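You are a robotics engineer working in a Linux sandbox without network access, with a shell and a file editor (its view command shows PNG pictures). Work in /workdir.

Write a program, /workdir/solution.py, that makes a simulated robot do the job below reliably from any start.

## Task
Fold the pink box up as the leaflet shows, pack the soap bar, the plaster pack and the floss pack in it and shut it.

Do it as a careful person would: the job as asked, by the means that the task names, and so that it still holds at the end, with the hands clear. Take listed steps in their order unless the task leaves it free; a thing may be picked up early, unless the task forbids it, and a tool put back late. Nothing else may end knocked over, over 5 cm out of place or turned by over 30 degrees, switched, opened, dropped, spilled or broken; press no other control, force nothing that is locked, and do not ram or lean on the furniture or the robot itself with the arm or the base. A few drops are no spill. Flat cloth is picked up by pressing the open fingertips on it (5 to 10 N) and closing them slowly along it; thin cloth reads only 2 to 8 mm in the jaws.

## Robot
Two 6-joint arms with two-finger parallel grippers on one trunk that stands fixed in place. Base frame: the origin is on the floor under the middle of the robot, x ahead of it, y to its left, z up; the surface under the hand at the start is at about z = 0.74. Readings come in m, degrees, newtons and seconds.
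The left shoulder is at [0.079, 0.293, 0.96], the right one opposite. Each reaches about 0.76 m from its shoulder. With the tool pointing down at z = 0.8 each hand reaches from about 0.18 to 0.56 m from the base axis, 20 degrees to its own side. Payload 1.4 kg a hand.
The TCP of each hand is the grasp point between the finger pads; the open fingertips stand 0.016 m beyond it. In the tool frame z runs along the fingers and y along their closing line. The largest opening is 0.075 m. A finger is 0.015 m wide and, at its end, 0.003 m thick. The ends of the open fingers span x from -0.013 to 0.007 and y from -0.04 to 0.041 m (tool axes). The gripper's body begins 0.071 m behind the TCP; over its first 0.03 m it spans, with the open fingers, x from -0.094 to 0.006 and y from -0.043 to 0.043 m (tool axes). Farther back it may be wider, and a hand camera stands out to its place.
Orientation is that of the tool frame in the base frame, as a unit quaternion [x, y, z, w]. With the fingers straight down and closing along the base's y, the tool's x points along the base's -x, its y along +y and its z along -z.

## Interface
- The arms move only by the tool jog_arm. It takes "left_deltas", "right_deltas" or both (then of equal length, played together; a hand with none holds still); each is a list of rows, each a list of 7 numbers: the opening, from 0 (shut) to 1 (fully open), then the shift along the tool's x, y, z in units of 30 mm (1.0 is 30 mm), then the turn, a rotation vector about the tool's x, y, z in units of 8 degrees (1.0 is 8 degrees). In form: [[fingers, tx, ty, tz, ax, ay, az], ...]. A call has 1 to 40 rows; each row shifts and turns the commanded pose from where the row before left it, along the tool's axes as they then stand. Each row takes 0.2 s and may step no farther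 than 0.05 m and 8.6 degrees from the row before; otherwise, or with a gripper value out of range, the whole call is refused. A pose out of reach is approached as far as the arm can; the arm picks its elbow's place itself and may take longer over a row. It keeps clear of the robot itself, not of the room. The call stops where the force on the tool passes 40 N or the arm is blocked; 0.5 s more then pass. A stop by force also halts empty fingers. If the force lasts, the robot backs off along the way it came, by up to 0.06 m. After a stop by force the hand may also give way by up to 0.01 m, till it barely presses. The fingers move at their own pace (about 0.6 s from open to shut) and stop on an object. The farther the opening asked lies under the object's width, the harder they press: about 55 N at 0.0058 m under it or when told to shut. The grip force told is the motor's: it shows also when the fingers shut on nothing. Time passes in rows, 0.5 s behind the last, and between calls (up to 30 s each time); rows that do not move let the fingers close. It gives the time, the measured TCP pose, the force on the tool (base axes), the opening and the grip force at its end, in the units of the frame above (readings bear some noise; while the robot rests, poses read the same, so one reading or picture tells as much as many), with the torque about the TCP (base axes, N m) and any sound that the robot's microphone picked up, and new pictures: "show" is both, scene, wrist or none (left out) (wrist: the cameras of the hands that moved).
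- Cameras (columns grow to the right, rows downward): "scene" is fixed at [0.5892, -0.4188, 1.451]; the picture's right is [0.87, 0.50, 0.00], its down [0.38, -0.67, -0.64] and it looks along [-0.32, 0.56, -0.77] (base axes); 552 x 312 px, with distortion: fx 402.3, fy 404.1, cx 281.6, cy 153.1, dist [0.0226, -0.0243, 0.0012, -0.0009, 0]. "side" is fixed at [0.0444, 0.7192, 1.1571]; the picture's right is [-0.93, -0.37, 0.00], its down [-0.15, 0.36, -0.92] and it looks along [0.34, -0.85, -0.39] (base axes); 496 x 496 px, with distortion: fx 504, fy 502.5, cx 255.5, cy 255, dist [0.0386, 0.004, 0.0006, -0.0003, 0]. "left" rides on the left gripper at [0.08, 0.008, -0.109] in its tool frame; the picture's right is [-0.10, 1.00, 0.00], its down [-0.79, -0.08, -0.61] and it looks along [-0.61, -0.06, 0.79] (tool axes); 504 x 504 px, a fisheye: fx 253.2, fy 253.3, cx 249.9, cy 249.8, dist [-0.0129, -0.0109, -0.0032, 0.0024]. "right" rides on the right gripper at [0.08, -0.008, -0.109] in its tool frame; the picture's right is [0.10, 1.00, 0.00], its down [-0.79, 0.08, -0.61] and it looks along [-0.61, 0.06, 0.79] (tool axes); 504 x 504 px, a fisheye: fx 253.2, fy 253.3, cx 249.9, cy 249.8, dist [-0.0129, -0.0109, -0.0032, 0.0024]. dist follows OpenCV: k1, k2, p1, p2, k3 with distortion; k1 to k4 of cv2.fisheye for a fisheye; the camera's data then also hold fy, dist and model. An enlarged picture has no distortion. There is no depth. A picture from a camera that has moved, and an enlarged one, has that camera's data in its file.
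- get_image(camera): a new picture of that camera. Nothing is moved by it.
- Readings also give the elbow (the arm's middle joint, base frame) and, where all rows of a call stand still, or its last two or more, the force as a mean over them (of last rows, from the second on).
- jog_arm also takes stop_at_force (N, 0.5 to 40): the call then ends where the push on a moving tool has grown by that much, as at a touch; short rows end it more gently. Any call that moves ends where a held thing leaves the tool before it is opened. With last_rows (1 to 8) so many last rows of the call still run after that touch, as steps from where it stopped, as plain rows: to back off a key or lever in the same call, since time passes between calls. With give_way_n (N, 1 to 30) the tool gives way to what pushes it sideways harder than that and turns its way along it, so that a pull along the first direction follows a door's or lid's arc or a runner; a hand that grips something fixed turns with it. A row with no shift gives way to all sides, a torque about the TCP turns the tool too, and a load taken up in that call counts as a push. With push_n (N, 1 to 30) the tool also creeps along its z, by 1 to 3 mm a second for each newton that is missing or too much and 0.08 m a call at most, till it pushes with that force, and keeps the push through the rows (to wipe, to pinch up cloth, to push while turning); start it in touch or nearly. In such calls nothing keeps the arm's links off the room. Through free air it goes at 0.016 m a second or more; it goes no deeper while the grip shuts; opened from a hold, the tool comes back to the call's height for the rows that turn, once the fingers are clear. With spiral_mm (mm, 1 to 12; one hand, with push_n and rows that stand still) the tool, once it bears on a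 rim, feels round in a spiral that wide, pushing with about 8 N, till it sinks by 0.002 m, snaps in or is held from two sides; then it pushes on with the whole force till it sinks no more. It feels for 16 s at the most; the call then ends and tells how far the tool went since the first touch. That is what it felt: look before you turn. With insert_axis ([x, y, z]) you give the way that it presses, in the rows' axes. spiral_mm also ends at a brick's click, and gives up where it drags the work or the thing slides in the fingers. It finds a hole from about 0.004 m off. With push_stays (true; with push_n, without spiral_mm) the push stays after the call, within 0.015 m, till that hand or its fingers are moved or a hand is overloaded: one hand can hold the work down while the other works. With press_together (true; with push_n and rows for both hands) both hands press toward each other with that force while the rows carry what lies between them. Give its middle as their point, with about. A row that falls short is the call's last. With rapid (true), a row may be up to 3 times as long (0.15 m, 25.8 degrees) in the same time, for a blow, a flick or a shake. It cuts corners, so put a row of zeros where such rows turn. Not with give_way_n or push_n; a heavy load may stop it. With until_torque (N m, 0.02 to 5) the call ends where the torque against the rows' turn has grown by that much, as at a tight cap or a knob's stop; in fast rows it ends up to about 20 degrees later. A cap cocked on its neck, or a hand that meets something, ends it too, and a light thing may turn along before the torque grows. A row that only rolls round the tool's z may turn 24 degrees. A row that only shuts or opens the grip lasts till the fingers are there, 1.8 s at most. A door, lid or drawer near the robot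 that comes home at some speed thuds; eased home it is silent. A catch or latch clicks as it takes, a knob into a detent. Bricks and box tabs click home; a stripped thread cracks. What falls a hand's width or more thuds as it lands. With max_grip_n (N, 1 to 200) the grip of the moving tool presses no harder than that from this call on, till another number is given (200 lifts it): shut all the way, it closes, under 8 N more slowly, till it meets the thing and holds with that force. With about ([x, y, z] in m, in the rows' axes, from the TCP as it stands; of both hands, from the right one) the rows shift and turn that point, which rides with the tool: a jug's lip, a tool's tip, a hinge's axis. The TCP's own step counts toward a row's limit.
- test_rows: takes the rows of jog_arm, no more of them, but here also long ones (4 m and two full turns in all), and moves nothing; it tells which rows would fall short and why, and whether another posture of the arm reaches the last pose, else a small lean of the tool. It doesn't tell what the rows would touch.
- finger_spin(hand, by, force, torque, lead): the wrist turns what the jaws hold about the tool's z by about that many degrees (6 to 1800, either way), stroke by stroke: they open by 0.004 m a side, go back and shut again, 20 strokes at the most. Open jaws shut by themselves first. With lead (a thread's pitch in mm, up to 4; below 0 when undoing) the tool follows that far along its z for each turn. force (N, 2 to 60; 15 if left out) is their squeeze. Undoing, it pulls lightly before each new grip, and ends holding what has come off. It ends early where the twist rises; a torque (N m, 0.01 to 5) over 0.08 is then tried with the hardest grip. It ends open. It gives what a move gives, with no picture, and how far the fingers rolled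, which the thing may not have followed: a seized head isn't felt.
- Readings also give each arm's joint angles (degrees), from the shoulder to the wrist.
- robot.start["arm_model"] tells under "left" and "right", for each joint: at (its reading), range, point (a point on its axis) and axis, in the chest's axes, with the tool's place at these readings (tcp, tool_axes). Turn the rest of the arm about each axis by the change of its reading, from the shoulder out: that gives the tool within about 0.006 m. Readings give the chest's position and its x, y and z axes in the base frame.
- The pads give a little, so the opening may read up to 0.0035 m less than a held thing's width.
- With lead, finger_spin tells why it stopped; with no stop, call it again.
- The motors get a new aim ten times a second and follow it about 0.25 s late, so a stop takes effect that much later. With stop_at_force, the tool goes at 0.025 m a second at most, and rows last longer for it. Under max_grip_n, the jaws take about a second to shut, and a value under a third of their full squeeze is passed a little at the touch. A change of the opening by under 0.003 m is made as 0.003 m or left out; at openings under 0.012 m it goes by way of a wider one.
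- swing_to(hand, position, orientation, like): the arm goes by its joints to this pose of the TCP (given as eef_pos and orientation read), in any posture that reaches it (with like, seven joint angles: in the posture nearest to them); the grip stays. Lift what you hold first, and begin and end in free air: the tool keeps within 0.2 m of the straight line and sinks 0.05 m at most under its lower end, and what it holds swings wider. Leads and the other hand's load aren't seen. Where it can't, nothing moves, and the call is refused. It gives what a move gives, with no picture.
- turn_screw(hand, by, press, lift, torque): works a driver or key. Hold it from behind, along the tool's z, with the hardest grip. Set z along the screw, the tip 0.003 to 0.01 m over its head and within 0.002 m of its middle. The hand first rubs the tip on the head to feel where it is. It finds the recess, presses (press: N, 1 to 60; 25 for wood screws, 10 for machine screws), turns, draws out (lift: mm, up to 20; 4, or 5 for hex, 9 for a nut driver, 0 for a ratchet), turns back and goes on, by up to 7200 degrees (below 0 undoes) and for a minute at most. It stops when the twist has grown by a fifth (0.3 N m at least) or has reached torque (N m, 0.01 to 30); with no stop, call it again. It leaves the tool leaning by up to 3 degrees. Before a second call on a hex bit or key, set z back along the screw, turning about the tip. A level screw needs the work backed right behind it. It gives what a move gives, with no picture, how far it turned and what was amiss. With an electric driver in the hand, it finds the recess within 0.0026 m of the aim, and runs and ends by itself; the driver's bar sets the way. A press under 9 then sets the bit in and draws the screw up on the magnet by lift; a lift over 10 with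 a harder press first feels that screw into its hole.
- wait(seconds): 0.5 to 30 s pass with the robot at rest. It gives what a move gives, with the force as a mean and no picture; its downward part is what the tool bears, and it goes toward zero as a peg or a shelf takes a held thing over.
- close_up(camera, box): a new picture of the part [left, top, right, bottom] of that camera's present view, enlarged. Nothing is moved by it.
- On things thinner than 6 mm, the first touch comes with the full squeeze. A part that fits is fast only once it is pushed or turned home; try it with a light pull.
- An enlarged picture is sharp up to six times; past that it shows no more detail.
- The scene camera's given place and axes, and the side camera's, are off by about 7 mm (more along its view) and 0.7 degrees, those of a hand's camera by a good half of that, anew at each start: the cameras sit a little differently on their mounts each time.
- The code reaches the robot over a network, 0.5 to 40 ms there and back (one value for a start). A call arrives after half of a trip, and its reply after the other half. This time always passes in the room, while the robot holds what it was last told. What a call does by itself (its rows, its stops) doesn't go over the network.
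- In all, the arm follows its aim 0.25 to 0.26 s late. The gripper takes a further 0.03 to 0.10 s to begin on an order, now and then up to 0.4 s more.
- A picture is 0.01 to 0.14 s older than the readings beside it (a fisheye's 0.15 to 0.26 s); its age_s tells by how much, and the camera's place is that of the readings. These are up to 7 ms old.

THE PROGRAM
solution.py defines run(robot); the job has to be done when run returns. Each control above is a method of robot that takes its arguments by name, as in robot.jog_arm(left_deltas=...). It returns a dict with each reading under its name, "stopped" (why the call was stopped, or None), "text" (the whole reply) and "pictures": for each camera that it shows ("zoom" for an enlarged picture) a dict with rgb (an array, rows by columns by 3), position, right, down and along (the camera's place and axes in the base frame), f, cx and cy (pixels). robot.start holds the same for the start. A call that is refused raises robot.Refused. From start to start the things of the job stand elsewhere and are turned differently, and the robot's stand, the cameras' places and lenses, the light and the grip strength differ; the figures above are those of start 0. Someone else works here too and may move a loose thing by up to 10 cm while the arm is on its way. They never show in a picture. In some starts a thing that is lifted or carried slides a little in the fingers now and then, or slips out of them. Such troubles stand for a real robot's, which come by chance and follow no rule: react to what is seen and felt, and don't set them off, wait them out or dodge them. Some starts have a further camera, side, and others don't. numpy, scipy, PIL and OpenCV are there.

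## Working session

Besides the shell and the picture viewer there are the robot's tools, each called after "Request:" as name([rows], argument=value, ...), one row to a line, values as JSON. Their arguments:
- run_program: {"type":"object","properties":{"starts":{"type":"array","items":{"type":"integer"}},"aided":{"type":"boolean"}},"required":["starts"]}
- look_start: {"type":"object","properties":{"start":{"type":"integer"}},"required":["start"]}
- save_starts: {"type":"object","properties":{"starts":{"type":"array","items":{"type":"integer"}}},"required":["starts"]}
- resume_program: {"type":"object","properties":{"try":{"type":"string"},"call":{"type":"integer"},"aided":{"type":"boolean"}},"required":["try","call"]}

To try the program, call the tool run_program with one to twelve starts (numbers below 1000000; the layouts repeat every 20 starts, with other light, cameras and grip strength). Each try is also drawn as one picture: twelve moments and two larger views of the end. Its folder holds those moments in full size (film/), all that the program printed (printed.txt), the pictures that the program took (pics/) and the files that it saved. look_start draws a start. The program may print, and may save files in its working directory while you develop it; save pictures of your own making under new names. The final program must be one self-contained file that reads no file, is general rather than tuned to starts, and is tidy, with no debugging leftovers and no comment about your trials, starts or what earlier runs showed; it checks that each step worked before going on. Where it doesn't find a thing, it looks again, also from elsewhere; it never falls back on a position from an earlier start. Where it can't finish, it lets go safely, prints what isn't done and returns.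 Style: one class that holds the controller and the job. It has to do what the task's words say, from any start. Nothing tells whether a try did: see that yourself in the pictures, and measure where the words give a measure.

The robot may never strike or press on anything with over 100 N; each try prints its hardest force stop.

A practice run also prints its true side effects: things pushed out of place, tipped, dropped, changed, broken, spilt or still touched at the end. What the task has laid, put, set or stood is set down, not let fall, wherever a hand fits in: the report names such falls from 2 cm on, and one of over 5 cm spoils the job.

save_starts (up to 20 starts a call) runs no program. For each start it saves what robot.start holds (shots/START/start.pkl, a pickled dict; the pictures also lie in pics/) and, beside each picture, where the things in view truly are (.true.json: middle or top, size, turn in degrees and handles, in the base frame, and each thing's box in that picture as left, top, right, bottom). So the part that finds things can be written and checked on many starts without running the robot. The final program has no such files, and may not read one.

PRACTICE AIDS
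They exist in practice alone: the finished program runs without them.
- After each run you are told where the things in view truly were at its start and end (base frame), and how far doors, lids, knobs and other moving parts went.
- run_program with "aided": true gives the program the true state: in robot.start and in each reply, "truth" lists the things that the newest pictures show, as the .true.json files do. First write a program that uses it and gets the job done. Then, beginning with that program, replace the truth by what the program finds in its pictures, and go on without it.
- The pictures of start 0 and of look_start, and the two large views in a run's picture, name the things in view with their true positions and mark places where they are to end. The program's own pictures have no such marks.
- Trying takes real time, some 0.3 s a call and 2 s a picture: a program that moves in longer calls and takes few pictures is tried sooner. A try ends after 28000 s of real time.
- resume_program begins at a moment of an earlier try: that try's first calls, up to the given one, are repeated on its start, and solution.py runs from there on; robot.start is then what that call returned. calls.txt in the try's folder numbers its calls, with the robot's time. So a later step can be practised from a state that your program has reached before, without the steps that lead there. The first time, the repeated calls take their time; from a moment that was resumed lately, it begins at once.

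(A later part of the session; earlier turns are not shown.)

View /workdir/pics/ends090.png

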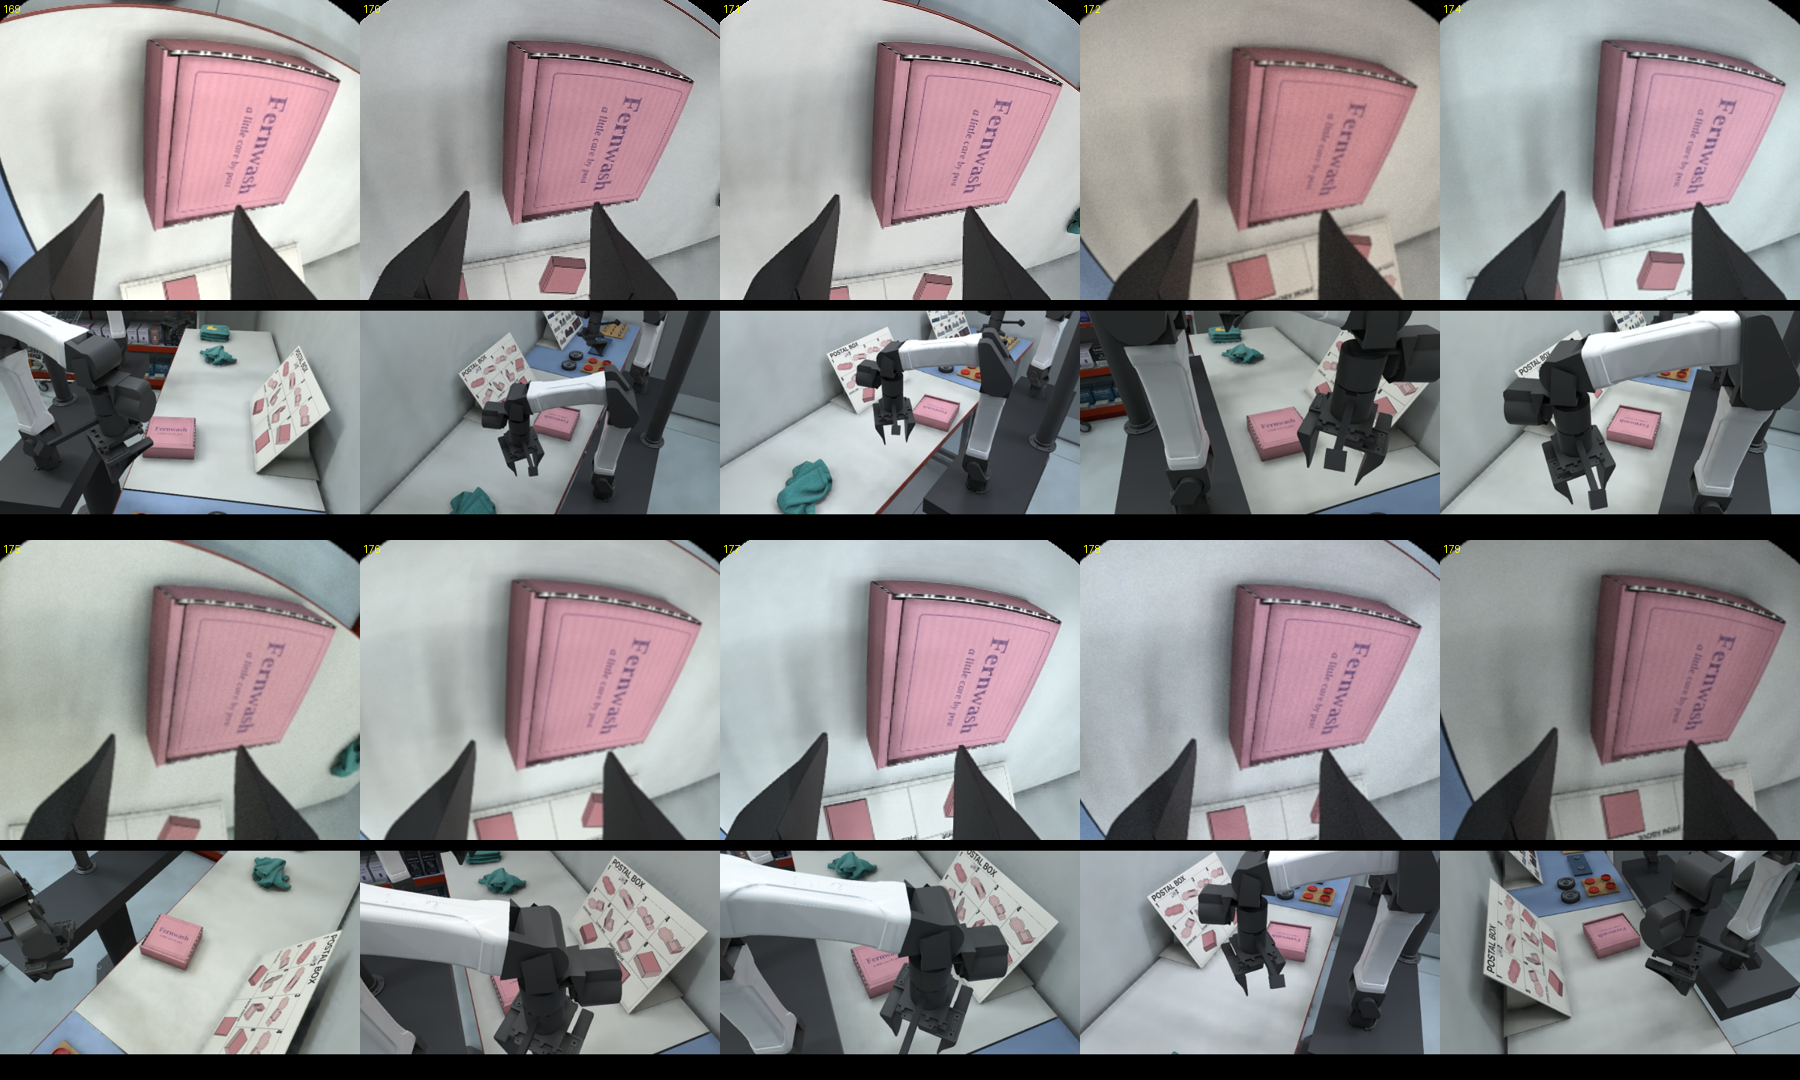

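Request:
run_program(starts=[180,181,182,183,184,185,186,187,188,193])

```text
start 180: the program ran to its end; ended at 1118 s after 721 calls; force stops 1, the hardest at 40 N; side effects: none; picture: runs/091_start180/film.png
truly, at the start (base frame, m): pink box middle [0.306, -0.026, 0.741], turned 0.0 degrees; soap bar middle [0.489, 0.173, 0.75], turned 87.0 degrees; pink box inside top [0.306, -0.024, 0.743], turned 0.0 degrees; plaster pack middle [0.505, -0.013, 0.749], turned -90.0 degrees; floss pack middle [0.5, -0.121, 0.749], turned -112.0 degrees; pink box wall top middle [0.307, -0.16, 0.741], turned to -0.0 degrees (shut 90.0, open 0.0); pink box front wall middle [0.307, -0.132, 0.741], turned to -0.0 degrees (shut 90.0, open 0.0); pink box inner wall middle [0.307, -0.187, 0.741], turned to 0.0 degrees (shut 90.0, open 0.0); pink box right front ear middle [0.418, -0.132, 0.741], turned to -0.0 degrees (shut 90.0, open 0.0); pink box right side middle [0.417, -0.025, 0.741], turned to 0.0 degrees (shut 90.0, open 0.0); pink box left front ear middle [0.196, -0.134, 0.741], turned to -0.0 degrees (shut 90.0, open 0.0); pink box lid middle [0.305, 0.182, 0.741], turned to 0.0 degrees (shut 90.0, open 0.0); pink box back wall middle [0.305, 0.081, 0.741], turned to -0.0 degrees (shut 90.0, open 0.0); pink box left lid wing middle [0.204, 0.184, 0.741], turned to 0.0 degrees (shut 90.0, open 0.0); pink box right lid wing middle [0.406, 0.185, 0.741], turned to 0.0 degrees (shut 90.0, open 0.0); pink box left back ear middle [0.194, 0.079, 0.741], turned to 0.0 degrees (shut 90.0, open 0.0)
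truly, at the end (base frame, m): pink box middle [0.329, -0.053, 0.741], turned 1.0 degrees; soap bar middle [0.322, -0.011, 0.753], turned -179.0 degrees; pink box inside top [0.329, -0.051, 0.743], turned 1.0 degrees; plaster pack middle [0.296, -0.082, 0.752], turned -179.0 degrees; floss pack middle [0.364, -0.08, 0.752], turned -179.0 degrees; thread guard middle [0.237, -0.387, 0.762], turned 0.0 degrees; thread guard middle [0.323, -0.387, 0.756], turned 0.0 degrees; thread guard middle [0.237, -0.473, 0.762], turned 0.0 degrees; guard board middle [0.28, -0.43, 0.752], turned -90.0 degrees; thread guard middle [0.323, -0.473, 0.756], turned 0.0 degrees; spare wheel middle [0.44, -0.37, 0.752], turned 0.0 degrees; spare wheel middle [0.44, -0.495, 0.752], turned 0.0 degrees; pink box wall top middle [0.33, -0.131, 0.791], turned to 83.7 degrees (shut 90.0, open 0.0); pink box front wall middle [0.33, -0.134, 0.766], turned to 89.5 degrees (shut 90.0, open 0.0); pink box inner wall middle [0.33, -0.127, 0.767], turned to 95.5 degrees (shut 90.0, open 0.0); pink box lid flap middle [0.33, -0.123, 0.764], turned to 84.8 degrees (shut 90.0, open 0.0)
truly, parts that move: pink box wall top turns from 90 (shut) to 0 (open) degrees: -0 at the start, -0.2 to 84.3 on the way, 83.7 at the end; pink box front wall turns from 90 (shut) to 0 (open) degrees: -0 at the start, -0.1 to 90.8 on the way, 89.5 at the end; pink box inner wall turns from 90 (shut) to 0 (open) degrees: 0 at the start, 0 to 126.8 on the way, 95.5 at the end; pink box right front ear turns from 90 (shut) to 0 (open) degrees: -0 at the start, -2.7 to 167.5 on the way, 89.6 at the end; pink box right side turns from 90 (shut) to 0 (open) degrees: 0 at the start, 0 to 135.8 on the way, 90.9 at the end;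 pink box left front ear turns from 90 (shut) to 0 (open) degrees: -0 at the start, -6.5 to 166.2 on the way, 89.6 at the end; pink box lid turns from 90 (shut) to 0 (open) degrees: 0 at the start, -4.4 to 94.9 on the way, 94.9 at the end; pink box back wall turns from 90 (shut) to 0 (open) degrees: -0 at the start, -1.6 to 90.7 on the way, 87.6 at the end
The box is folded, packed and shut.

start 181: the program ran to its end; ended at 1098 s after 702 calls; force stops 0; side effects: none; picture: runs/091_start181/film.png
truly, at the start (base frame, m): pink box middle [0.3, 0.032, 0.741], turned 161.0 degrees; soap bar middle [0.501, 0.209, 0.75], turned -96.0 degrees; pink box inside top [0.299, 0.03, 0.743], turned 161.0 degrees; plaster pack middle [0.493, -0.046, 0.749], turned -54.0 degrees; floss pack middle [0.444, -0.157, 0.749], turned -81.0 degrees; pink box inner wall middle [0.352, 0.185, 0.741], turned to 0.0 degrees (shut 90.0, open 0.0); pink box wall top middle [0.343, 0.159, 0.741], turned to -0.0 degrees (shut 90.0, open 0.0); pink box front wall middle [0.334, 0.132, 0.741], turned to -0.0 degrees (shut 90.0, open 0.0); pink box left front ear middle [0.439, 0.098, 0.741], turned to -0.0 degrees (shut 90.0, open 0.0); pink box right front ear middle [0.229, 0.169, 0.741], turned to -0.0 degrees (shut 90.0, open 0.0); pink box back wall middle [0.266, -0.069, 0.741], turned to -0.0 degrees (shut 90.0, open 0.0); pink box lid middle [0.233, -0.164, 0.741], turned to 0.0 degrees (shut 90.0, open 0.0); pink box right back ear middle [0.161, -0.033, 0.741], turned to 0.0 degrees (shut 90.0, open 0.0); pink box left back ear middle [0.371, -0.104, 0.741], turned to 0.0 degrees (shut 90.0, open 0.0); pink box right lid wing middle [0.136, -0.135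, 0.741], turned to 0.0 degrees (shut 90.0, open 0.0); pink box left lid wing middle [0.328, -0.2, 0.741], turned to 0.0 degrees (shut 90.0, open 0.0)
truly, at the end (base frame, m): pink box middle [0.343, 0.072, 0.741], turned 177.0 degrees; soap bar middle [0.334, 0.038, 0.753], turned -3.0 degrees; pink box inside top [0.343, 0.07, 0.743], turned 177.0 degrees; plaster pack middle [0.311, 0.1, 0.752], turned -3.0 degrees; floss pack middle [0.383, 0.094, 0.752], turned 177.0 degrees; thread guard middle [0.323, -0.387, 0.756], turned 0.0 degrees; thread guard middle [0.237, -0.387, 0.762], turned 0.0 degrees; guard board middle [0.28, -0.43, 0.752], turned -90.0 degrees; thread guard middle [0.323, -0.473, 0.756], turned 0.0 degrees; thread guard middle [0.237, -0.473, 0.762], turned 0.0 degrees; spare wheel middle [0.44, -0.37, 0.752], turned 0.0 degrees; spare wheel middle [0.44, -0.495, 0.752], turned 0.0 degrees; pink box wall top middle [0.347, 0.15, 0.791], turned to 79.8 degrees (shut 90.0, open 0.0); pink box right front ear middle [0.289, 0.153, 0.766], turned to 89.6 degrees (shut 90.0, open 0.0); pink box front wall middle [0.347, 0.153, 0.766], turned to 89.5 degrees (shut 90.0, open 0.0); pink box inner wall middle [0.346, 0.146, 0.768], turned to 99.2 degrees (shut 90.0, open 0.0)
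truly, parts that move: pink box inner wall turns from 90 (shut) to 0 (open) degrees: 0 at the start, 0 to 125.7 on the way, 99.2 at the end; pink box wall top turns from 90 (shut) to 0 (open) degrees: -0 at the start, -0.4 to 80.6 on the way, 79.8 at the end; pink box front wall turns from 90 (shut) to 0 (open) degrees: -0 at the start, -0.1 to 90.6 on the way, 89.5 at the end; pink box left front ear turns from 90 (shut) to 0 (open) degrees: -0 at the start, -2.6 to 163.1 on the way, 89.6 at the end; pink box right front ear turns from 90 (shut) to 0 (open) degrees: -0 at the start, -3 to 163.5 on the way, 89.6 at the end; pink box back wall turns from 90 (shut) to 0 (open) degrees: -0 at the start, -0.6 to 90.6 on the way, 87.6 at the end; pink box lid turns from 90 (shut) to 0 (open) degrees: 0 at the start, -7.1 to 94.8 on the way, 94.8 at the end; pink box right back ear turns from 90 (shut) to 0 (open) degrees: 0 at the start, -2.9 to 160.7 on the way, 89.8 at the end
The box is folded, packed and shut.

start 182: the program ran to its end; ended at 1018 s after 652 calls; force stops 0; side effects: none; picture: runs/091_start182/film.png
truly, at the start (base frame, m): pink box middle [0.304, -0.175, 0.741], turned 6.0 degrees; soap bar middle [0.504, 0.048, 0.75], turned -94.0 degrees; pink box inside top [0.304, -0.174, 0.743], turned 6.0 degrees; plaster pack middle [0.5, -0.296, 0.749], turned 111.0 degrees; floss pack middle [0.489, -0.121, 0.749], turned -79.0 degrees; pink box inner wall middle [0.32, -0.336, 0.741], turned to 0.0 degrees (shut 90.0, open 0.0); pink box wall top middle [0.317, -0.309, 0.741], turned to -0.0 degrees (shut 90.0, open 0.0); pink box lid middle [0.284, 0.031, 0.741], turned to 0.0 degrees (shut 90.0, open 0.0); pink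 box front wall middle [0.315, -0.281, 0.741], turned to -0.0 degrees (shut 90.0, open 0.0); pink box back wall middle [0.294, -0.07, 0.741], turned to -0.0 degrees (shut 90.0, open 0.0); pink box left lid wing middle [0.184, 0.024, 0.741], turned to 0.0 degrees (shut 90.0, open 0.0); pink box left front ear middle [0.204, -0.293, 0.741], turned to -0.0 degrees (shut 90.0, open 0.0); pink box lid flap middle [0.275, 0.127, 0.741], turned to 0.0 degrees (shut 90.0, open 0.0); pink box right lid wing middle [0.384, 0.044, 0.741], turned to 0.0 degrees (shut 90.0, open 0.0); pink box left back ear middle [0.184, -0.081, 0.741], turned to 0.0 degrees (shut 90.0, open 0.0); pink box right front ear middle [0.425, -0.271, 0.741], turned to -0.0 degrees (shut 90.0, open 0.0)
truly, at the end (base frame, m): pink box middle [0.339, -0.04, 0.741], turned 3.0 degrees; soap bar middle [0.331, 0.004, 0.753], turned 2.0 degrees; pink box inside top [0.339, -0.038, 0.743], turned 3.0 degrees; plaster pack middle [0.306, -0.07, 0.752], turned -175.0 degrees; floss pack middle [0.376, -0.067, 0.752], turned -176.0 degrees; thread guard middle [0.323, -0.487, 0.756], turned 0.0 degrees; thread guard middle [0.237, -0.487, 0.762], turned 0.0 degrees; guard board middle [0.28, -0.53, 0.752], turned -90.0 degrees; spare wheel middle [0.44, -0.47, 0.752], turned 0.0 degrees; thread guard middle [0.323, -0.573, 0.756], turned 0.0 degrees; thread guard middle [0.237, -0.573, 0.762], turned 0.0 degrees; teal t-shirt middle [0.395, 0.563, 0.762], its own corners (two of the hem, then the upper outer ends) [[0.339, 0.517, 0.756], [0.342, 0.549, 0.741], [0.398, 0.534, 0.741], [0.341, 0.666, 0.741]], the middle of its top edge [0.429, 0.578, 0.744], 23% lying open; pink box wall top middle [0.344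, -0.118, 0.791], turned to 80.6 degrees (shut 90.0, open 0.0); pink box left front ear middle [0.287, -0.122, 0.766], turned to 89.6 degrees (shut 90.0, open 0.0); pink box front wall middle [0.344, -0.122, 0.766], turned to 89.5 degrees (shut 90.0, open 0.0); spare wheel middle [0.44, -0.595, 0.752], turned 0.0 degrees
truly, parts that move: pink box inner wall turns from 90 (shut) to 0 (open) degrees: 0 at the start, -0.1 to 125.2 on the way, 98.5 at the end; pink box wall top turns from 90 (shut) to 0 (open) degrees: -0 at the start, -0.3 to 81.2 on the way, 80.6 at the end; pink box lid turns from 90 (shut) to 0 (open) degrees: 0 at the start, -2.9 to 94.9 on the way, 94.9 at the end; pink box front wall turns from 90 (shut) to 0 (open) degrees: -0 at the start, -0.1 to 90.6 on the way, 89.5 at the end; pink box back wall turns from 90 (shut) to 0 (open) degrees: -0 at the start, -1.6 to 90.7 on the way, 87.6 at the end; pink box left lid wing turns from 90 (shut) to 0 (open) degrees: 0 at the start, 0 to 154.7 on the way, 90 at the end; pink box left front ear turns from 90 (shut) to 0 (open) degrees: -0 at the start, -4.1 to 164.1 on the way, 89.6 at the end; pink box lid flap turns from 90 (shut) to 0 (open) degrees: 0 at the start, -10.1 to 109 on the way, 84.8 at the end
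The box is folded, packed and shut.

start 183: the program ran to its end; ended at 1082 s after 687 calls; force stops 1, the hardest at 40 N; side effects: none; picture: runs/091_start183/film.png
truly, at the start (base frame, m): pink box middle [0.285, 0.048, 0.741], turned -9.0 degrees; soap bar middle [0.502, 0.144, 0.75], turned -87.0 degrees; pink box inside top [0.286, 0.05, 0.743], turned -9.0 degrees; plaster pack middle [0.475, -0.045, 0.749], turned -83.0 degrees; floss pack middle [0.43, -0.157, 0.749], turned -116.0 degrees; pink box back wall middle [0.302, 0.153, 0.741], turned to -0.0 degrees (shut 90.0, open 0.0); pink box inner wall middle [0.26, -0.111, 0.741], turned to 0.0 degrees (shut 90.0, open 0.0); pink box wall top middle [0.264, -0.084, 0.741], turned to -0.0 degrees (shut 90.0, open 0.0); pink box front wall middle [0.269, -0.057, 0.741], turned to -0.0 degrees (shut 90.0, open 0.0); pink box right back ear middle [0.411, 0.135, 0.741], turned to 0.0 degrees (shut 90.0, open 0.0); pink box lid middle [0.318, 0.253, 0.741], turned to 0.0 degrees (shut 90.0, open 0.0); pink box left back ear middle [0.192, 0.17, 0.741], turned to 0.0 degrees (shut 90.0, open 0.0); pink box right front ear middle [0.378, -0.075, 0.741], turned to -0.0 degrees (shut 90.0, open 0.0); pink box right side middle [0.395, 0.031, 0.741], turned to 0.0 degrees (shut 90.0, open 0.0); pink box left side middle [0.175, 0.066, 0.741], turned to 0.0 degrees (shut 90.0, open 0.0); pink box right lid wing middle [0.418, 0.24, 0.741], turned to 0.0 degrees (shut 90.0, open 0.0)
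truly, at the end (base frame, m): pink box middle [0.336, -0.052, 0.741], turned 1.0 degrees; soap bar middle [0.332, -0.011, 0.753], turned 3.0 degrees; pink box inside top [0.336, -0.051, 0.743], turned 1.0 degrees; plaster pack middle [0.303, -0.08, 0.752], turned -177.0 degrees; floss pack middle [0.374, -0.08, 0.752], turned -178.0 degrees; thread guard middle [0.237, -0.387, 0.762], turned 0.0 degrees; thread guard middle [0.323, -0.387, 0.756], turned 0.0 degrees; guard board middle [0.28, -0.43, 0.752], turned -90.0 degrees; thread guard middle [0.237, -0.473, 0.762], turned 0.0 degrees; thread guard middle [0.323, -0.473, 0.756], turned 0.0 degrees; spare wheel middle [0.44, -0.37, 0.752], turned 0.0 degrees; spare wheel middle [0.44, -0.495, 0.752], turned 0.0 degrees; pink box wall top middle [0.338, -0.131, 0.791], turned to 80.8 degrees (shut 90.0, open 0.0); pink box left front ear middle [0.281, -0.132, 0.766], turned to 89.6 degrees (shut 90.0, open 0.0); pink box front wall middle [0.338, -0.134, 0.766], turned to 89.5 degrees (shut 90.0, open 0.0); pink box inner wall middle [0.338, -0.127, 0.767], turned to 98.3 degrees (shut 90.0, open 0.0)
truly, parts that move: pink box back wall turns from 90 (shut) to 0 (open) degrees: -0 at the start, -1.7 to 90.7 on the way, 87.6 at the end; pink box inner wall turns from 90 (shut) to 0 (open) degrees: 0 at the start, -0.1 to 126.7 on the way, 98.3 at the end; pink box wall top turns from 90 (shut) to 0 (open) degrees: -0 at the start, -0.3 to 81.4 on the way, 80.8 at the end; pink box front wall turns from 90 (shut) to 0 (open) degrees: -0 at the start, -0.1 to 90.6 on the way, 89.5 at the end; pink box right back ear turns from 90 (shut) to 0 (open) degrees: 0 at the start, -2.9 to 166.2 on the way, 89.5 at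 the end; pink box lid turns from 90 (shut) to 0 (open) degrees: 0 at the start, -4.2 to 94.9 on the way, 94.9 at the end; pink box left back ear turns from 90 (shut) to 0 (open) degrees: 0 at the start, -5.8 to 161.4 on the way, 89.7 at the end; pink box right front ear turns from 90 (shut) to 0 (open) degrees: -0 at the start, -2.9 to 166.4 on the way, 89.6 at the end
The box is folded, packed and shut.

start 184: the program ran to its end; ended at 1252 s after 746 calls; force stops 0; side effects: none; picture: runs/091_start184/film.png
truly, at the start (base frame, m): pink box middle [0.481, -0.008, 0.741], turned 10.0 degrees; soap bar middle [0.652, 0.114, 0.75], turned -86.0 degrees; pink box inside top [0.48, -0.007, 0.743], turned 10.0 degrees; plaster pack middle [0.661, 0.0, 0.749], turned -90.0 degrees; floss pack middle [0.661, -0.11, 0.749], turned -88.0 degrees; pink box left lid wing middle [0.346, 0.182, 0.741], turned to 0.0 degrees (shut 90.0, open 0.0); pink box left front ear middle [0.389, -0.133, 0.741], turned to -0.0 degrees (shut 90.0, open 0.0); pink box lid middle [0.446, 0.196, 0.741], turned to 0.0 degrees (shut 90.0, open 0.0); pink box left side middle [0.371, -0.027, 0.741], turned to 0.0 degrees (shut 90.0, open 0.0); pink box left back ear middle [0.354, 0.077, 0.741], turned to 0.0 degrees (shut 90.0, open 0.0); pink box back wall middle [0.463, 0.096, 0.741], turned to -0.0 degrees (shut 90.0, open 0.0); pink box lid flap middle [0.43, 0.291, 0.741], turned to 0.0 degrees (shut 90.0, open 0.0); pink box front wall middle [0.499, -0.113, 0.741], turned to -0.0 degrees (shut 90.0, open 0.0); pink box right lid wing middle [0.545, 0.216, 0.741], turned to 0.0 degrees (shut 90.0, open 0.0); pink box wall top middle [0.503, -0.141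, 0.741], turned to -0.0 degrees (shut 90.0, open 0.0); pink box inner wall middle [0.508, -0.168, 0.741], turned to 0.0 degrees (shut 90.0, open 0.0)
truly, at the end (base frame, m): pink box middle [0.411, -0.048, 0.741], turned 11.0 degrees; soap bar middle [0.4, -0.006, 0.753], turned 13.0 degrees; pink box inside top [0.411, -0.046, 0.743], turned 11.0 degrees; plaster pack middle [0.382, -0.076, 0.752], turned 12.0 degrees; floss pack middle [0.452, -0.067, 0.752], turned -79.0 degrees; thread guard middle [0.387, -0.437, 0.762], turned 0.0 degrees; thread guard middle [0.387, -0.523, 0.762], turned 0.0 degrees; guard board middle [0.43, -0.48, 0.752], turned -90.0 degrees; thread guard middle [0.473, -0.437, 0.756], turned 0.0 degrees; thread guard middle [0.473, -0.523, 0.756], turned 0.0 degrees; pink box left front ear middle [0.369, -0.135, 0.766], turned to 89.6 degrees (shut 90.0, open 0.0); pink box wall top middle [0.426, -0.125, 0.791], turned to 80.2 degrees (shut 90.0, open 0.0); pink box front wall middle [0.426, -0.128, 0.766], turned to 89.5 degrees (shut 90.0, open 0.0); pink box inner wall middle [0.425, -0.121, 0.768], turned to 98.8 degrees (shut 90.0, open 0.0); pink box lid flap middle [0.424, -0.116, 0.764], turned to 84.9 degrees (shut 90.0, open 0.0); spare wheel middle [0.59, -0.42, 0.752], turned 0.0 degrees
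truly, parts that move: pink box left lid wing turns from 90 (shut) to 0 (open) degrees: 0 at the start, 0 to 154.8 on the way, 90.2 at the end; pink box left front ear turns from 90 (shut) to 0 (open) degrees: -0 at the start, -5.6 to 168.6 on the way, 89.6 at the end; pink box lid turns from 90 (shut) to 0 (open) degrees: 0 at the start, -4.6 to 94.9 on the way, 94.9 at the end; pink box left side turns from 90 (shut) to 0 (open) degrees: 0 at the start, 0 to 137.3 on the way, 89.7 at the end; pink box left back ear turns from 90 (shut) to 0 (open) degrees: 0 at the start, -5.6 to 161.4 on the way, 89.7 at the end; pink box back wall turns from 90 (shut) to 0 (open) degrees: -0 at the start, -1.6 to 90.7 on the way, 87.6 at the end; pink box lid flap turns from 90 (shut) to 0 (open) degrees: 0 at the start, -10.8 to 109.4 on the way, 84.9 at the end; pink box front wall turns from 90 (shut) to 0 (open) degrees: -0 at the start, -0.1 to 90.7 on the way, 89.5 at the end
The box is folded, packed and shut.

start 185: the program ran to its end; ended at 1443 s after 923 calls; force stops 0; side effects: none; picture: runs/091_start185/film.png
truly, at the start (base frame, m): pink box middle [0.329, -0.015, 0.741], turned 7.0 degrees; soap bar middle [0.549, 0.208, 0.75], turned 98.0 degrees; pink box inside top [0.329, -0.014, 0.743], turned 7.0 degrees; plaster pack middle [0.529, 0.059, 0.749], turned -75.0 degrees; floss pack middle [0.548, -0.097, 0.749], turned -102.0 degrees; pink box front wall middle [0.342, -0.121, 0.741], turned to -0.0 degrees (shut 90.0, open 0.0); pink box wall top middle [0.345, -0.149, 0.741], turned to -0.0 degrees (shut 90.0, open 0.0); pink box right lid wing middle [0.403, 0.206, 0.741], turned to 0.0 degrees (shut 90.0, open 0.0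); pink box lid middle [0.304, 0.19, 0.741], turned to 0.0 degrees (shut 90.0, open 0.0); pink box inner wall middle [0.349, -0.176, 0.741], turned to 0.0 degrees (shut 90.0, open 0.0); pink box back wall middle [0.316, 0.09, 0.741], turned to -0.0 degrees (shut 90.0, open 0.0); pink box left front ear middle [0.232, -0.136, 0.741], turned to -0.0 degrees (shut 90.0, open 0.0); pink box right back ear middle [0.426, 0.103, 0.741], turned to 0.0 degrees (shut 90.0, open 0.0); pink box left side middle [0.219, -0.029, 0.741], turned to 0.0 degrees (shut 90.0, open 0.0); pink box right front ear middle [0.452, -0.109, 0.741], turned to -0.0 degrees (shut 90.0, open 0.0); pink box lid flap middle [0.292, 0.286, 0.741], turned to 0.0 degrees (shut 90.0, open 0.0)
truly, at the end (base frame, m): pink box middle [0.379, -0.17, 0.741], turned 6.0 degrees; soap bar middle [0.372, -0.134, 0.753], turned -176.0 degrees; pink box inside top [0.379, -0.168, 0.743], turned 6.0 degrees; plaster pack middle [0.354, -0.21, 0.752], turned 10.0 degrees; floss pack middle [0.418, -0.196, 0.752], turned -173.0 degrees; thread guard middle [0.287, -0.437, 0.762], turned 0.0 degrees; thread guard middle [0.373, -0.437, 0.756], turned 0.0 degrees; guard board middle [0.33, -0.48, 0.752], turned -90.0 degrees; thread guard middle [0.287, -0.523, 0.762], turned 0.0 degrees; pink box wall top middle [0.387, -0.248, 0.791], turned to 81.0 degrees (shut 90.0, open 0.0); pink box left front ear middle [0.33, -0.254, 0.767], turned to 89.6 degrees (shut 90.0, open 0.0); thread guard middle [0.373, -0.523, 0.756], turned 0.0 degrees; pink box front wall middle [0.387, -0.251, 0.766], turned to 89.5 degrees (shut 90.0, open 0.0); pink box inner wall middle [0.387, -0.244, 0.767], turned to 98.0 degrees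 (shut 90.0, open 0.0); pink box left side middle [0.292, -0.179, 0.766], turned to 88.9 degrees (shut 90.0, open 0.0); spare wheel middle [0.49, -0.42, 0.752], turned 0.0 degrees
truly, parts that move: pink box front wall turns from 90 (shut) to 0 (open) degrees: -0 at the start, -0.1 to 90.6 on the way, 89.5 at the end; pink box wall top turns from 90 (shut) to 0 (open) degrees: -0 at the start, -0.3 to 82.7 on the way, 81 at the end; pink box right lid wing turns from 90 (shut) to 0 (open) degrees: 0 at the start, -1.5 to 154.8 on the way, 89 at the end; pink box lid turns from 90 (shut) to 0 (open) degrees: 0 at the start, -0.5 to 121.3 on the way, 36.4 at the end; pink box inner wall turns from 90 (shut) to 0 (open) degrees: 0 at the start, 0 to 126.4 on the way, 98 at the end; pink box back wall turns from 90 (shut) to 0 (open) degrees: -0 at the start, -1.6 to 19.9 on the way, 7.8 at the end; pink box left front ear turns from 90 (shut) to 0 (open) degrees: -0 at the start, -5.1 to 165.6 on the way, 89.6 at the end; pink box right back ear turns from 90 (shut) to 0 (open) degrees: 0 at the start, -2.8 to 164.9 on the way, 94.1 at the end
Mishap: the near wing is not between the fingers.
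Mishap: the far wing is not between the fingers.
Mishap: the far wing is not between the fingers.
Mishap: the flap is not between the fingers.
Mishap: the box is not where it was.
Mishap: the box is not where it was.
Mishap: the box is not where it was.
Mishap: the box is not in sight.
Mishap: the box is not in sight.
Mishap: the box is not in sight.
Mishap: the box is not in sight.
Not done: shut the lid.

start 186: the program ran to its end; ended at 1375 s after 867 calls; force stops 0; side effects: none; picture: runs/091_start186/film.png
truly, at the start (base frame, m): pink box middle [0.288, 0.081, 0.741], turned 23.0 degrees; soap bar middle [0.502, 0.191, 0.75], turned -96.0 degrees; pink box inside top [0.287, 0.083, 0.743], turned 23.0 degrees; plaster pack middle [0.505, 0.039, 0.749], turned -98.0 degrees; floss pack middle [0.453, -0.12, 0.749], turned -66.0 degrees; pink box right back ear middle [0.347, 0.222, 0.741], turned to 0.0 degrees (shut 90.0, open 0.0); pink box inner wall middle [0.352, -0.067, 0.741], turned to -0.0 degrees (shut 90.0, open 0.0); pink box wall top middle [0.341, -0.042, 0.741], turned to -0.0 degrees (shut 90.0, open 0.0); pink box front wall middle [0.33, -0.016, 0.741], turned to -0.0 degrees (shut 90.0, open 0.0); pink box back wall middle [0.245, 0.179, 0.741], turned to -0.0 degrees (shut 90.0, open 0.0); pink box left front ear middle [0.229, -0.061, 0.741], turned to -0.0 degrees (shut 90.0, open 0.0); pink box right lid wing middle [0.297, 0.315, 0.741], turned to 0.0 degrees (shut 90.0, open 0.0); pink box right side middle [0.39, 0.126, 0.741], turned to 0.0 degrees (shut 90.0, open 0.0); pink box lid middle [0.205, 0.271, 0.741], turned to -0.0 degrees (shut 90.0, open 0.0); pink box right front ear middle [0.432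, 0.027, 0.741], turned to -0.0 degrees (shut 90.0, open 0.0); pink box left side middle [0.186, 0.037, 0.741], turned to 0.0 degrees (shut 90.0, open 0.0)
truly, at the end (base frame, m): pink box middle [0.354, -0.17, 0.741], turned 5.0 degrees; soap bar middle [0.345, -0.132, 0.753], turned -1.0 degrees; pink box inside top [0.354, -0.168, 0.743], turned 5.0 degrees; plaster pack middle [0.32, -0.196, 0.752], turned 5.0 degrees; floss pack middle [0.396, -0.194, 0.752], turned -173.0 degrees; thread guard middle [0.323, -0.387, 0.756], turned 0.0 degrees; thread guard middle [0.237, -0.387, 0.762], turned 0.0 degrees; thread guard middle [0.323, -0.473, 0.756], turned 0.0 degrees; guard board middle [0.28, -0.43, 0.752], turned -90.0 degrees; thread guard middle [0.237, -0.473, 0.762], turned 0.0 degrees; pink box wall top middle [0.362, -0.248, 0.791], turned to 78.8 degrees (shut 90.0, open 0.0); pink box left front ear middle [0.304, -0.254, 0.767], turned to 89.6 degrees (shut 90.0, open 0.0); pink box front wall middle [0.362, -0.252, 0.766], turned to 89.5 degrees (shut 90.0, open 0.0); pink box inner wall middle [0.361, -0.244, 0.768], turned to 100.2 degrees (shut 90.0, open 0.0); spare wheel middle [0.44, -0.37, 0.752], turned 0.0 degrees; spare wheel middle [0.44, -0.495, 0.752], turned 0.0 degrees
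truly, parts that move: pink box right back ear turns from 90 (shut) to 0 (open) degrees: 0 at the start, -1.9 to 165.8 on the way, 94.5 at the end; pink box inner wall turns from 90 (shut) to 0 (open) degrees: -0 at the start, -0.1 to 126 on the way, 100.2 at the end; pink box wall top turns from 90 (shut) to 0 (open) degrees: -0 at the start, -1.4 to 80.4 on the way, 78.8 at the end; pink box front wall turns from 90 (shut) to 0 (open) degrees: -0 at the start, -0.4 to 90.8 on the way, 89.5 at the end; pink box back wall turns from 90 (shut) to 0 (open) degrees: -0 at the start, -1.7 to 19.5 on the way, 7.4 at the end; pink box left front ear turns from 90 (shut) to 0 (open) degrees: -0 at the start, -4.3 to 165 on the way, 89.6 at the end; pink box right lid wing turns from 90 (shut) to 0 (open) degrees: 0 at the start, 0 to 154.9 on the way, 90.9 at the end; pink box right side turns from 90 (shut) to 0 (open) degrees: 0 at the start, 0 to 135.3 on the way, 89.5 at the end
Mishap: the near wing is not between the fingers.
Mishap: the far wing is not between the fingers.
Mishap: the far wing is not between the fingers.
Mishap: the flap is not between the fingers.
Mishap: the box is not where it was.
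Mishap: the box is not in sight.
Mishap: the box is not in sight.
Mishap: the box is not in sight.
Mishap: the box is not in sight.
Not done: shut the lid.

start 187: the program ran to its end; ended at 1132 s after 741 calls; force stops 1, the hardest at 40 N; side effects: none; picture: runs/091_start187/film.png
truly, at the start (base frame, m): pink box middle [0.272, 0.03, 0.741], turned 17.0 degrees; soap bar middle [0.498, 0.164, 0.75], turned -96.0 degrees; pink box inside top [0.272, 0.031, 0.743], turned 17.0 degrees; plaster pack middle [0.497, 0.064, 0.749], turned -101.0 degrees; floss pack middle [0.455, -0.178, 0.749], turned -124.0 degrees; pink box wall top middle [0.312, -0.098, 0.741], turned to -0.0 degrees (shut 90.0, open 0.0); pink box inner wall middle [0.32, -0.125, 0.741], turned to -0.0 degrees (shut 90.0, open 0.0); pink box front wall middle [0.304, -0.072, 0.741], turned to -0.0 degrees (shut 90.0, open 0.0); pink box right back ear middle [0.347, 0.164, 0.741], turned to 0.0 degrees (shut 90.0, open 0.0); pink box back wall middle [0.24, 0.131, 0.741], turned to -0.0 degrees (shut 90.0, open 0.0); pink box left front ear middle [0.198, -0.106, 0.741], turned to -0.0 degrees (shut 90.0, open 0.0); pink box right front ear middle [0.41, -0.04, 0.741], turned to -0.0 degrees (shut 90.0, open 0.0); pink box right side middle [0.378, 0.063, 0.741], turned to 0.0 degrees (shut 90.0, open 0.0); pink box right lid wing middle [0.306, 0.261, 0.741], turned to 0.0 degrees (shut 90.0, open 0.0); pink box lid middle [0.21, 0.227, 0.741], turned to -0.0 degrees (shut 90.0, open 0.0); pink box left side middle [0.166, -0.004, 0.741], turned to 0.0 degrees (shut 90.0, open 0.0)
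truly, at the end (base frame, m): pink box middle [0.341, -0.051, 0.741], turned 5.0 degrees; soap bar middle [0.333, -0.008, 0.753], turned 5.0 degrees; pink box inside top [0.341, -0.05, 0.743], turned 5.0 degrees; plaster pack middle [0.306, -0.078, 0.752], turned 3.0 degrees; floss pack middle [0.377, -0.077, 0.752], turned -175.0 degrees; thread guard middle [0.237, -0.387, 0.762], turned 0.0 degrees; thread guard middle [0.323, -0.387, 0.756], turned 0.0 degrees; thread guard middle [0.237, -0.473, 0.762], turned 0.0 degrees; guard board middle [0.28, -0.43, 0.752], turned -90.0 degrees; thread guard middle [0.323, -0.473, 0.756], turned 0.0 degrees; spare wheel middle [0.44, -0.37, 0.752], turned 0.0 degrees; spare wheel middle [0.44, -0.495, 0.752], turned 0.0 degrees; pink box wall top middle [0.347, -0.13, 0.791], turned to 83.3 degrees (shut 90.0, open 0.0); pink box left front ear middle [0.29, -0.134, 0.766], turned to 89.6 degrees (shut 90.0, open 0.0); pink box front wall middle [0.348, -0.133, 0.766], turned to 89.5 degrees (shut 90.0, open 0.0); pink box inner wall middle [0.347, -0.126, 0.767], turned to 95.8 degrees (shut 90.0, open 0.0)
truly, parts that move: pink box wall top turns from 90 (shut) to 0 (open) degrees: -0 at the start, -5.9 to 83.8 on the way, 83.3 at the end; pink box inner wall turns from 90 (shut) to 0 (open) degrees: -0 at the start, -0 to 126.3 on the way, 95.8 at the end; pink box front wall turns from 90 (shut) to 0 (open) degrees: -0 at the start, -0.1 to 90.8 on the way, 89.5 at the end; pink box right back ear turns from 90 (shut) to 0 (open) degrees: 0 at the start, -2.2 to 167.3 on the way, 89.4 at the end; pink box back wall turns from 90 (shut) to 0 (open) degrees: -0 at the start, -1.6 to 90.7 on the way, 87.6 at the end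; pink box left front ear turns from 90 (shut) to 0 (open) degrees: -0 at the start, -5 to 164.9 on the way, 89.6 at the end; pink box right front ear turns from 90 (shut) to 0 (open) degrees: -0 at the start, -2.2 to 167.1 on the way, 89.6 at the end; pink box right side turns from 90 (shut) to 0 (open) degrees: 0 at the start, 0 to 135.5 on the way, 89.7 at the end
Mishap: the inner wall does not go down over the ears.
The box is folded, packed and shut.

start 188: the program ran to its end; ended at 1163 s after 733 calls; force stops 0; side effects: none; picture: runs/091_start188/film.png
truly, at the start (base frame, m): pink box middle [0.388, 0.067, 0.741], turned -7.0 degrees; soap bar middle [0.6, 0.198, 0.75], turned -83.0 degrees; pink box inside top [0.388, 0.069, 0.743], turned -7.0 degrees; plaster pack middle [0.589, 0.036, 0.749], turned -93.0 degrees; floss pack middle [0.52, -0.118, 0.749], turned 55.0 degrees; pink box left back ear middle [0.29, 0.185, 0.741], turned to 0.0 degrees (shut 90.0, open 0.0); pink box left front ear middle [0.265, -0.027, 0.741], turned to -0.0 degrees (shut 90.0, open 0.0); pink box left side middle [0.278, 0.08, 0.741], turned to 0.0 degrees (shut 90.0, open 0.0); pink box left lid wing middle [0.312, 0.288, 0.741], turned to 0.0 degrees (shut 90.0, open 0.0); pink box back wall middle [0.4, 0.173, 0.741], turned to -0.0 degrees (shut 90.0, open 0.0); pink box inner wall middle [0.37, -0.093, 0.741], turned to 0.0 degrees (shut 90.0, open 0.0); pink box wall top middle [0.373, -0.066, 0.741], turned to -0.0 degrees (shut 90.0, open 0.0); pink box front wall middle [0.376, -0.038, 0.741], turned to -0.0 degrees (shut 90.0, open 0.0); pink box lid middle [0.412, 0.273, 0.741], turned to 0.0 degrees (shut 90.0, open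 0.0); pink box right back ear middle [0.51, 0.16, 0.741], turned to 0.0 degrees (shut 90.0, open 0.0); pink box right front ear middle [0.486, -0.052, 0.741], turned to -0.0 degrees (shut 90.0, open 0.0)
truly, at the end (base frame, m): pink box middle [0.361, -0.053, 0.741], turned 6.0 degrees; soap bar middle [0.354, -0.013, 0.753], turned 7.0 degrees; pink box inside top [0.361, -0.052, 0.743], turned 6.0 degrees; plaster pack middle [0.331, -0.082, 0.752], turned 7.0 degrees; floss pack middle [0.397, -0.081, 0.752], turned 6.0 degrees; thread guard middle [0.337, -0.387, 0.762], turned 0.0 degrees; thread guard middle [0.337, -0.473, 0.762], turned 0.0 degrees; guard board middle [0.38, -0.43, 0.752], turned -90.0 degrees; thread guard middle [0.423, -0.387, 0.756], turned 0.0 degrees; thread guard middle [0.423, -0.473, 0.756], turned 0.0 degrees; pink box wall top middle [0.37, -0.131, 0.791], turned to 79.6 degrees (shut 90.0, open 0.0); pink box left front ear middle [0.313, -0.137, 0.766], turned to 89.6 degrees (shut 90.0, open 0.0); spare wheel middle [0.54, -0.37, 0.752], turned 0.0 degrees; pink box front wall middle [0.37, -0.135, 0.766], turned to 89.5 degrees (shut 90.0, open 0.0); pink box inner wall middle [0.369, -0.127, 0.768], turned to 99.5 degrees (shut 90.0, open 0.0); spare wheel middle [0.54, -0.495, 0.752], turned 0.0 degrees
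truly, parts that move: pink box left back ear turns from 90 (shut) to 0 (open) degrees: 0 at the start, -2.5 to 164.1 on the way, 89.7 at the end; pink box left front ear turns from 90 (shut) to 0 (open) degrees: -0 at the start, -2.5 to 166.4 on the way, 89.6 at the end; pink box left side turns from 90 (shut) to 0 (open) degrees: 0 at the start, 0 to 135.6 on the way, 89.7 at the end; pink box left lid wing turns from 90 (shut) to 0 (open) degrees: 0 at the start, 0 to 154.9 on the way, 90.1 at the end; pink box back wall turns from 90 (shut) to 0 (open) degrees: -0 at the start, -1.6 to 90.7 on the way, 87.6 at the end; pink box inner wall turns from 90 (shut) to 0 (open) degrees: 0 at the start, 0 to 126.5 on the way, 99.5 at the end; pink box wall top turns from 90 (shut) to 0 (open) degrees: -0 at the start, -0.7 to 80.3 on the way, 79.6 at the end; pink box front wall turns from 90 (shut) to 0 (open) degrees: -0 at the start, -0.1 to 90.8 on the way, 89.5 at the end
The box is folded, packed and shut.

start 193: the program ran to its end; ended at 1344 s after 786 calls; force stops 1, the hardest at 40 N; side effects: none; picture: runs/091_start193/film.png
truly, at the start (base frame, m): pink box middle [0.444, -0.187, 0.741], turned 15.0 degrees; soap bar middle [0.65, 0.018, 0.75], turned -101.0 degrees; pink box inside top [0.444, -0.185, 0.743], turned 15.0 degrees; plaster pack middle [0.644, 0.134, 0.749], turned 22.0 degrees; floss pack middle [0.633, -0.109, 0.749], turned -99.0 degrees; pink box left side middle [0.337, -0.217, 0.741], turned to 0.0 degrees (shut 90.0, open 0.0); pink box lid flap middle [0.363, 0.106, 0.741], turned to 0.0 degrees (shut 90.0, open 0.0); pink box left back ear middle [0.309, -0.115, 0.741], turned to 0.0 degrees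 (shut 90.0, open 0.0); pink box lid middle [0.389, 0.013, 0.741], turned to -0.0 degrees (shut 90.0, open 0.0); pink box left lid wing middle [0.291, -0.011, 0.741], turned to 0.0 degrees (shut 90.0, open 0.0); pink box back wall middle [0.416, -0.085, 0.741], turned to -0.0 degrees (shut 90.0, open 0.0); pink box left front ear middle [0.366, -0.32, 0.741], turned to -0.0 degrees (shut 90.0, open 0.0); pink box front wall middle [0.472, -0.29, 0.741], turned to -0.0 degrees (shut 90.0, open 0.0); pink box right lid wing middle [0.485, 0.043, 0.741], turned to 0.0 degrees (shut 90.0, open 0.0); pink box wall top middle [0.48, -0.316, 0.741], turned to -0.0 degrees (shut 90.0, open 0.0); pink box right side middle [0.551, -0.158, 0.741], turned to 0.0 degrees (shut 90.0, open 0.0)
truly, at the end (base frame, m): pink box middle [0.418, -0.04, 0.741], turned 15.0 degrees; soap bar middle [0.403, -0.002, 0.753], turned 15.0 degrees; pink box inside top [0.417, -0.039, 0.743], turned 15.0 degrees; plaster pack middle [0.391, -0.068, 0.752], turned 14.0 degrees; floss pack middle [0.46, -0.058, 0.752], turned -74.0 degrees; thread guard middle [0.387, -0.537, 0.762], turned 0.0 degrees; thread guard middle [0.473, -0.537, 0.756], turned 0.0 degrees; guard board middle [0.43, -0.58, 0.752], turned -90.0 degrees; thread guard middle [0.387, -0.623, 0.762], turned 0.0 degrees; pink box left front ear middle [0.382, -0.131, 0.766], turned to 89.6 degrees (shut 90.0, open 0.0); pink box wall top middle [0.438, -0.116, 0.791], turned to 78.9 degrees (shut 90.0, open 0.0); teal t-shirt middle [0.545, 0.513, 0.762], its own corners (two of the hem, then the upper outer ends) [[0.489, 0.467, 0.756], [0.492, 0.499, 0.741], [0.548, 0.484, 0.741], [0.491, 0.616, 0.741]], the middle of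 its top edge [0.579, 0.528, 0.744], 23% lying open; thread guard middle [0.473, -0.623, 0.756], turned 0.0 degrees; pink box front wall middle [0.438, -0.119, 0.766], turned to 89.5 degrees (shut 90.0, open 0.0); pink box inner wall middle [0.437, -0.113, 0.768], turned to 100.1 degrees (shut 90.0, open 0.0); pink box lid flap middle [0.435, -0.108, 0.764], turned to 84.9 degrees (shut 90.0, open 0.0)
truly, parts that move: pink box left side turns from 90 (shut) to 0 (open) degrees: 0 at the start, 0 to 136.8 on the way, 89.7 at the end; pink box lid flap turns from 90 (shut) to 0 (open) degrees: 0 at the start, -8.5 to 108.8 on the way, 84.9 at the end; pink box left back ear turns from 90 (shut) to 0 (open) degrees: 0 at the start, -4.8 to 165.5 on the way, 89.8 at the end; pink box lid turns from 90 (shut) to 0 (open) degrees: -0 at the start, -8.2 to 94.9 on the way, 94.9 at the end; pink box left lid wing turns from 90 (shut) to 0 (open) degrees: 0 at the start, 0 to 154.5 on the way, 89.8 at the end; pink box back wall turns from 90 (shut) to 0 (open) degrees: -0 at the start, -1.6 to 90.7 on the way, 87.6 at the end; pink box left front ear turns from 90 (shut) to 0 (open) degrees: -0 at the start, -4.8 to 163.3 on the way, 89.6 at the end; pink box front wall turns from 90 (shut) to 0 (open) degrees: -0 at the start, -0.1 to 90.6 on the way, 89.5 at the end
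The box is folded, packed and shut.
```

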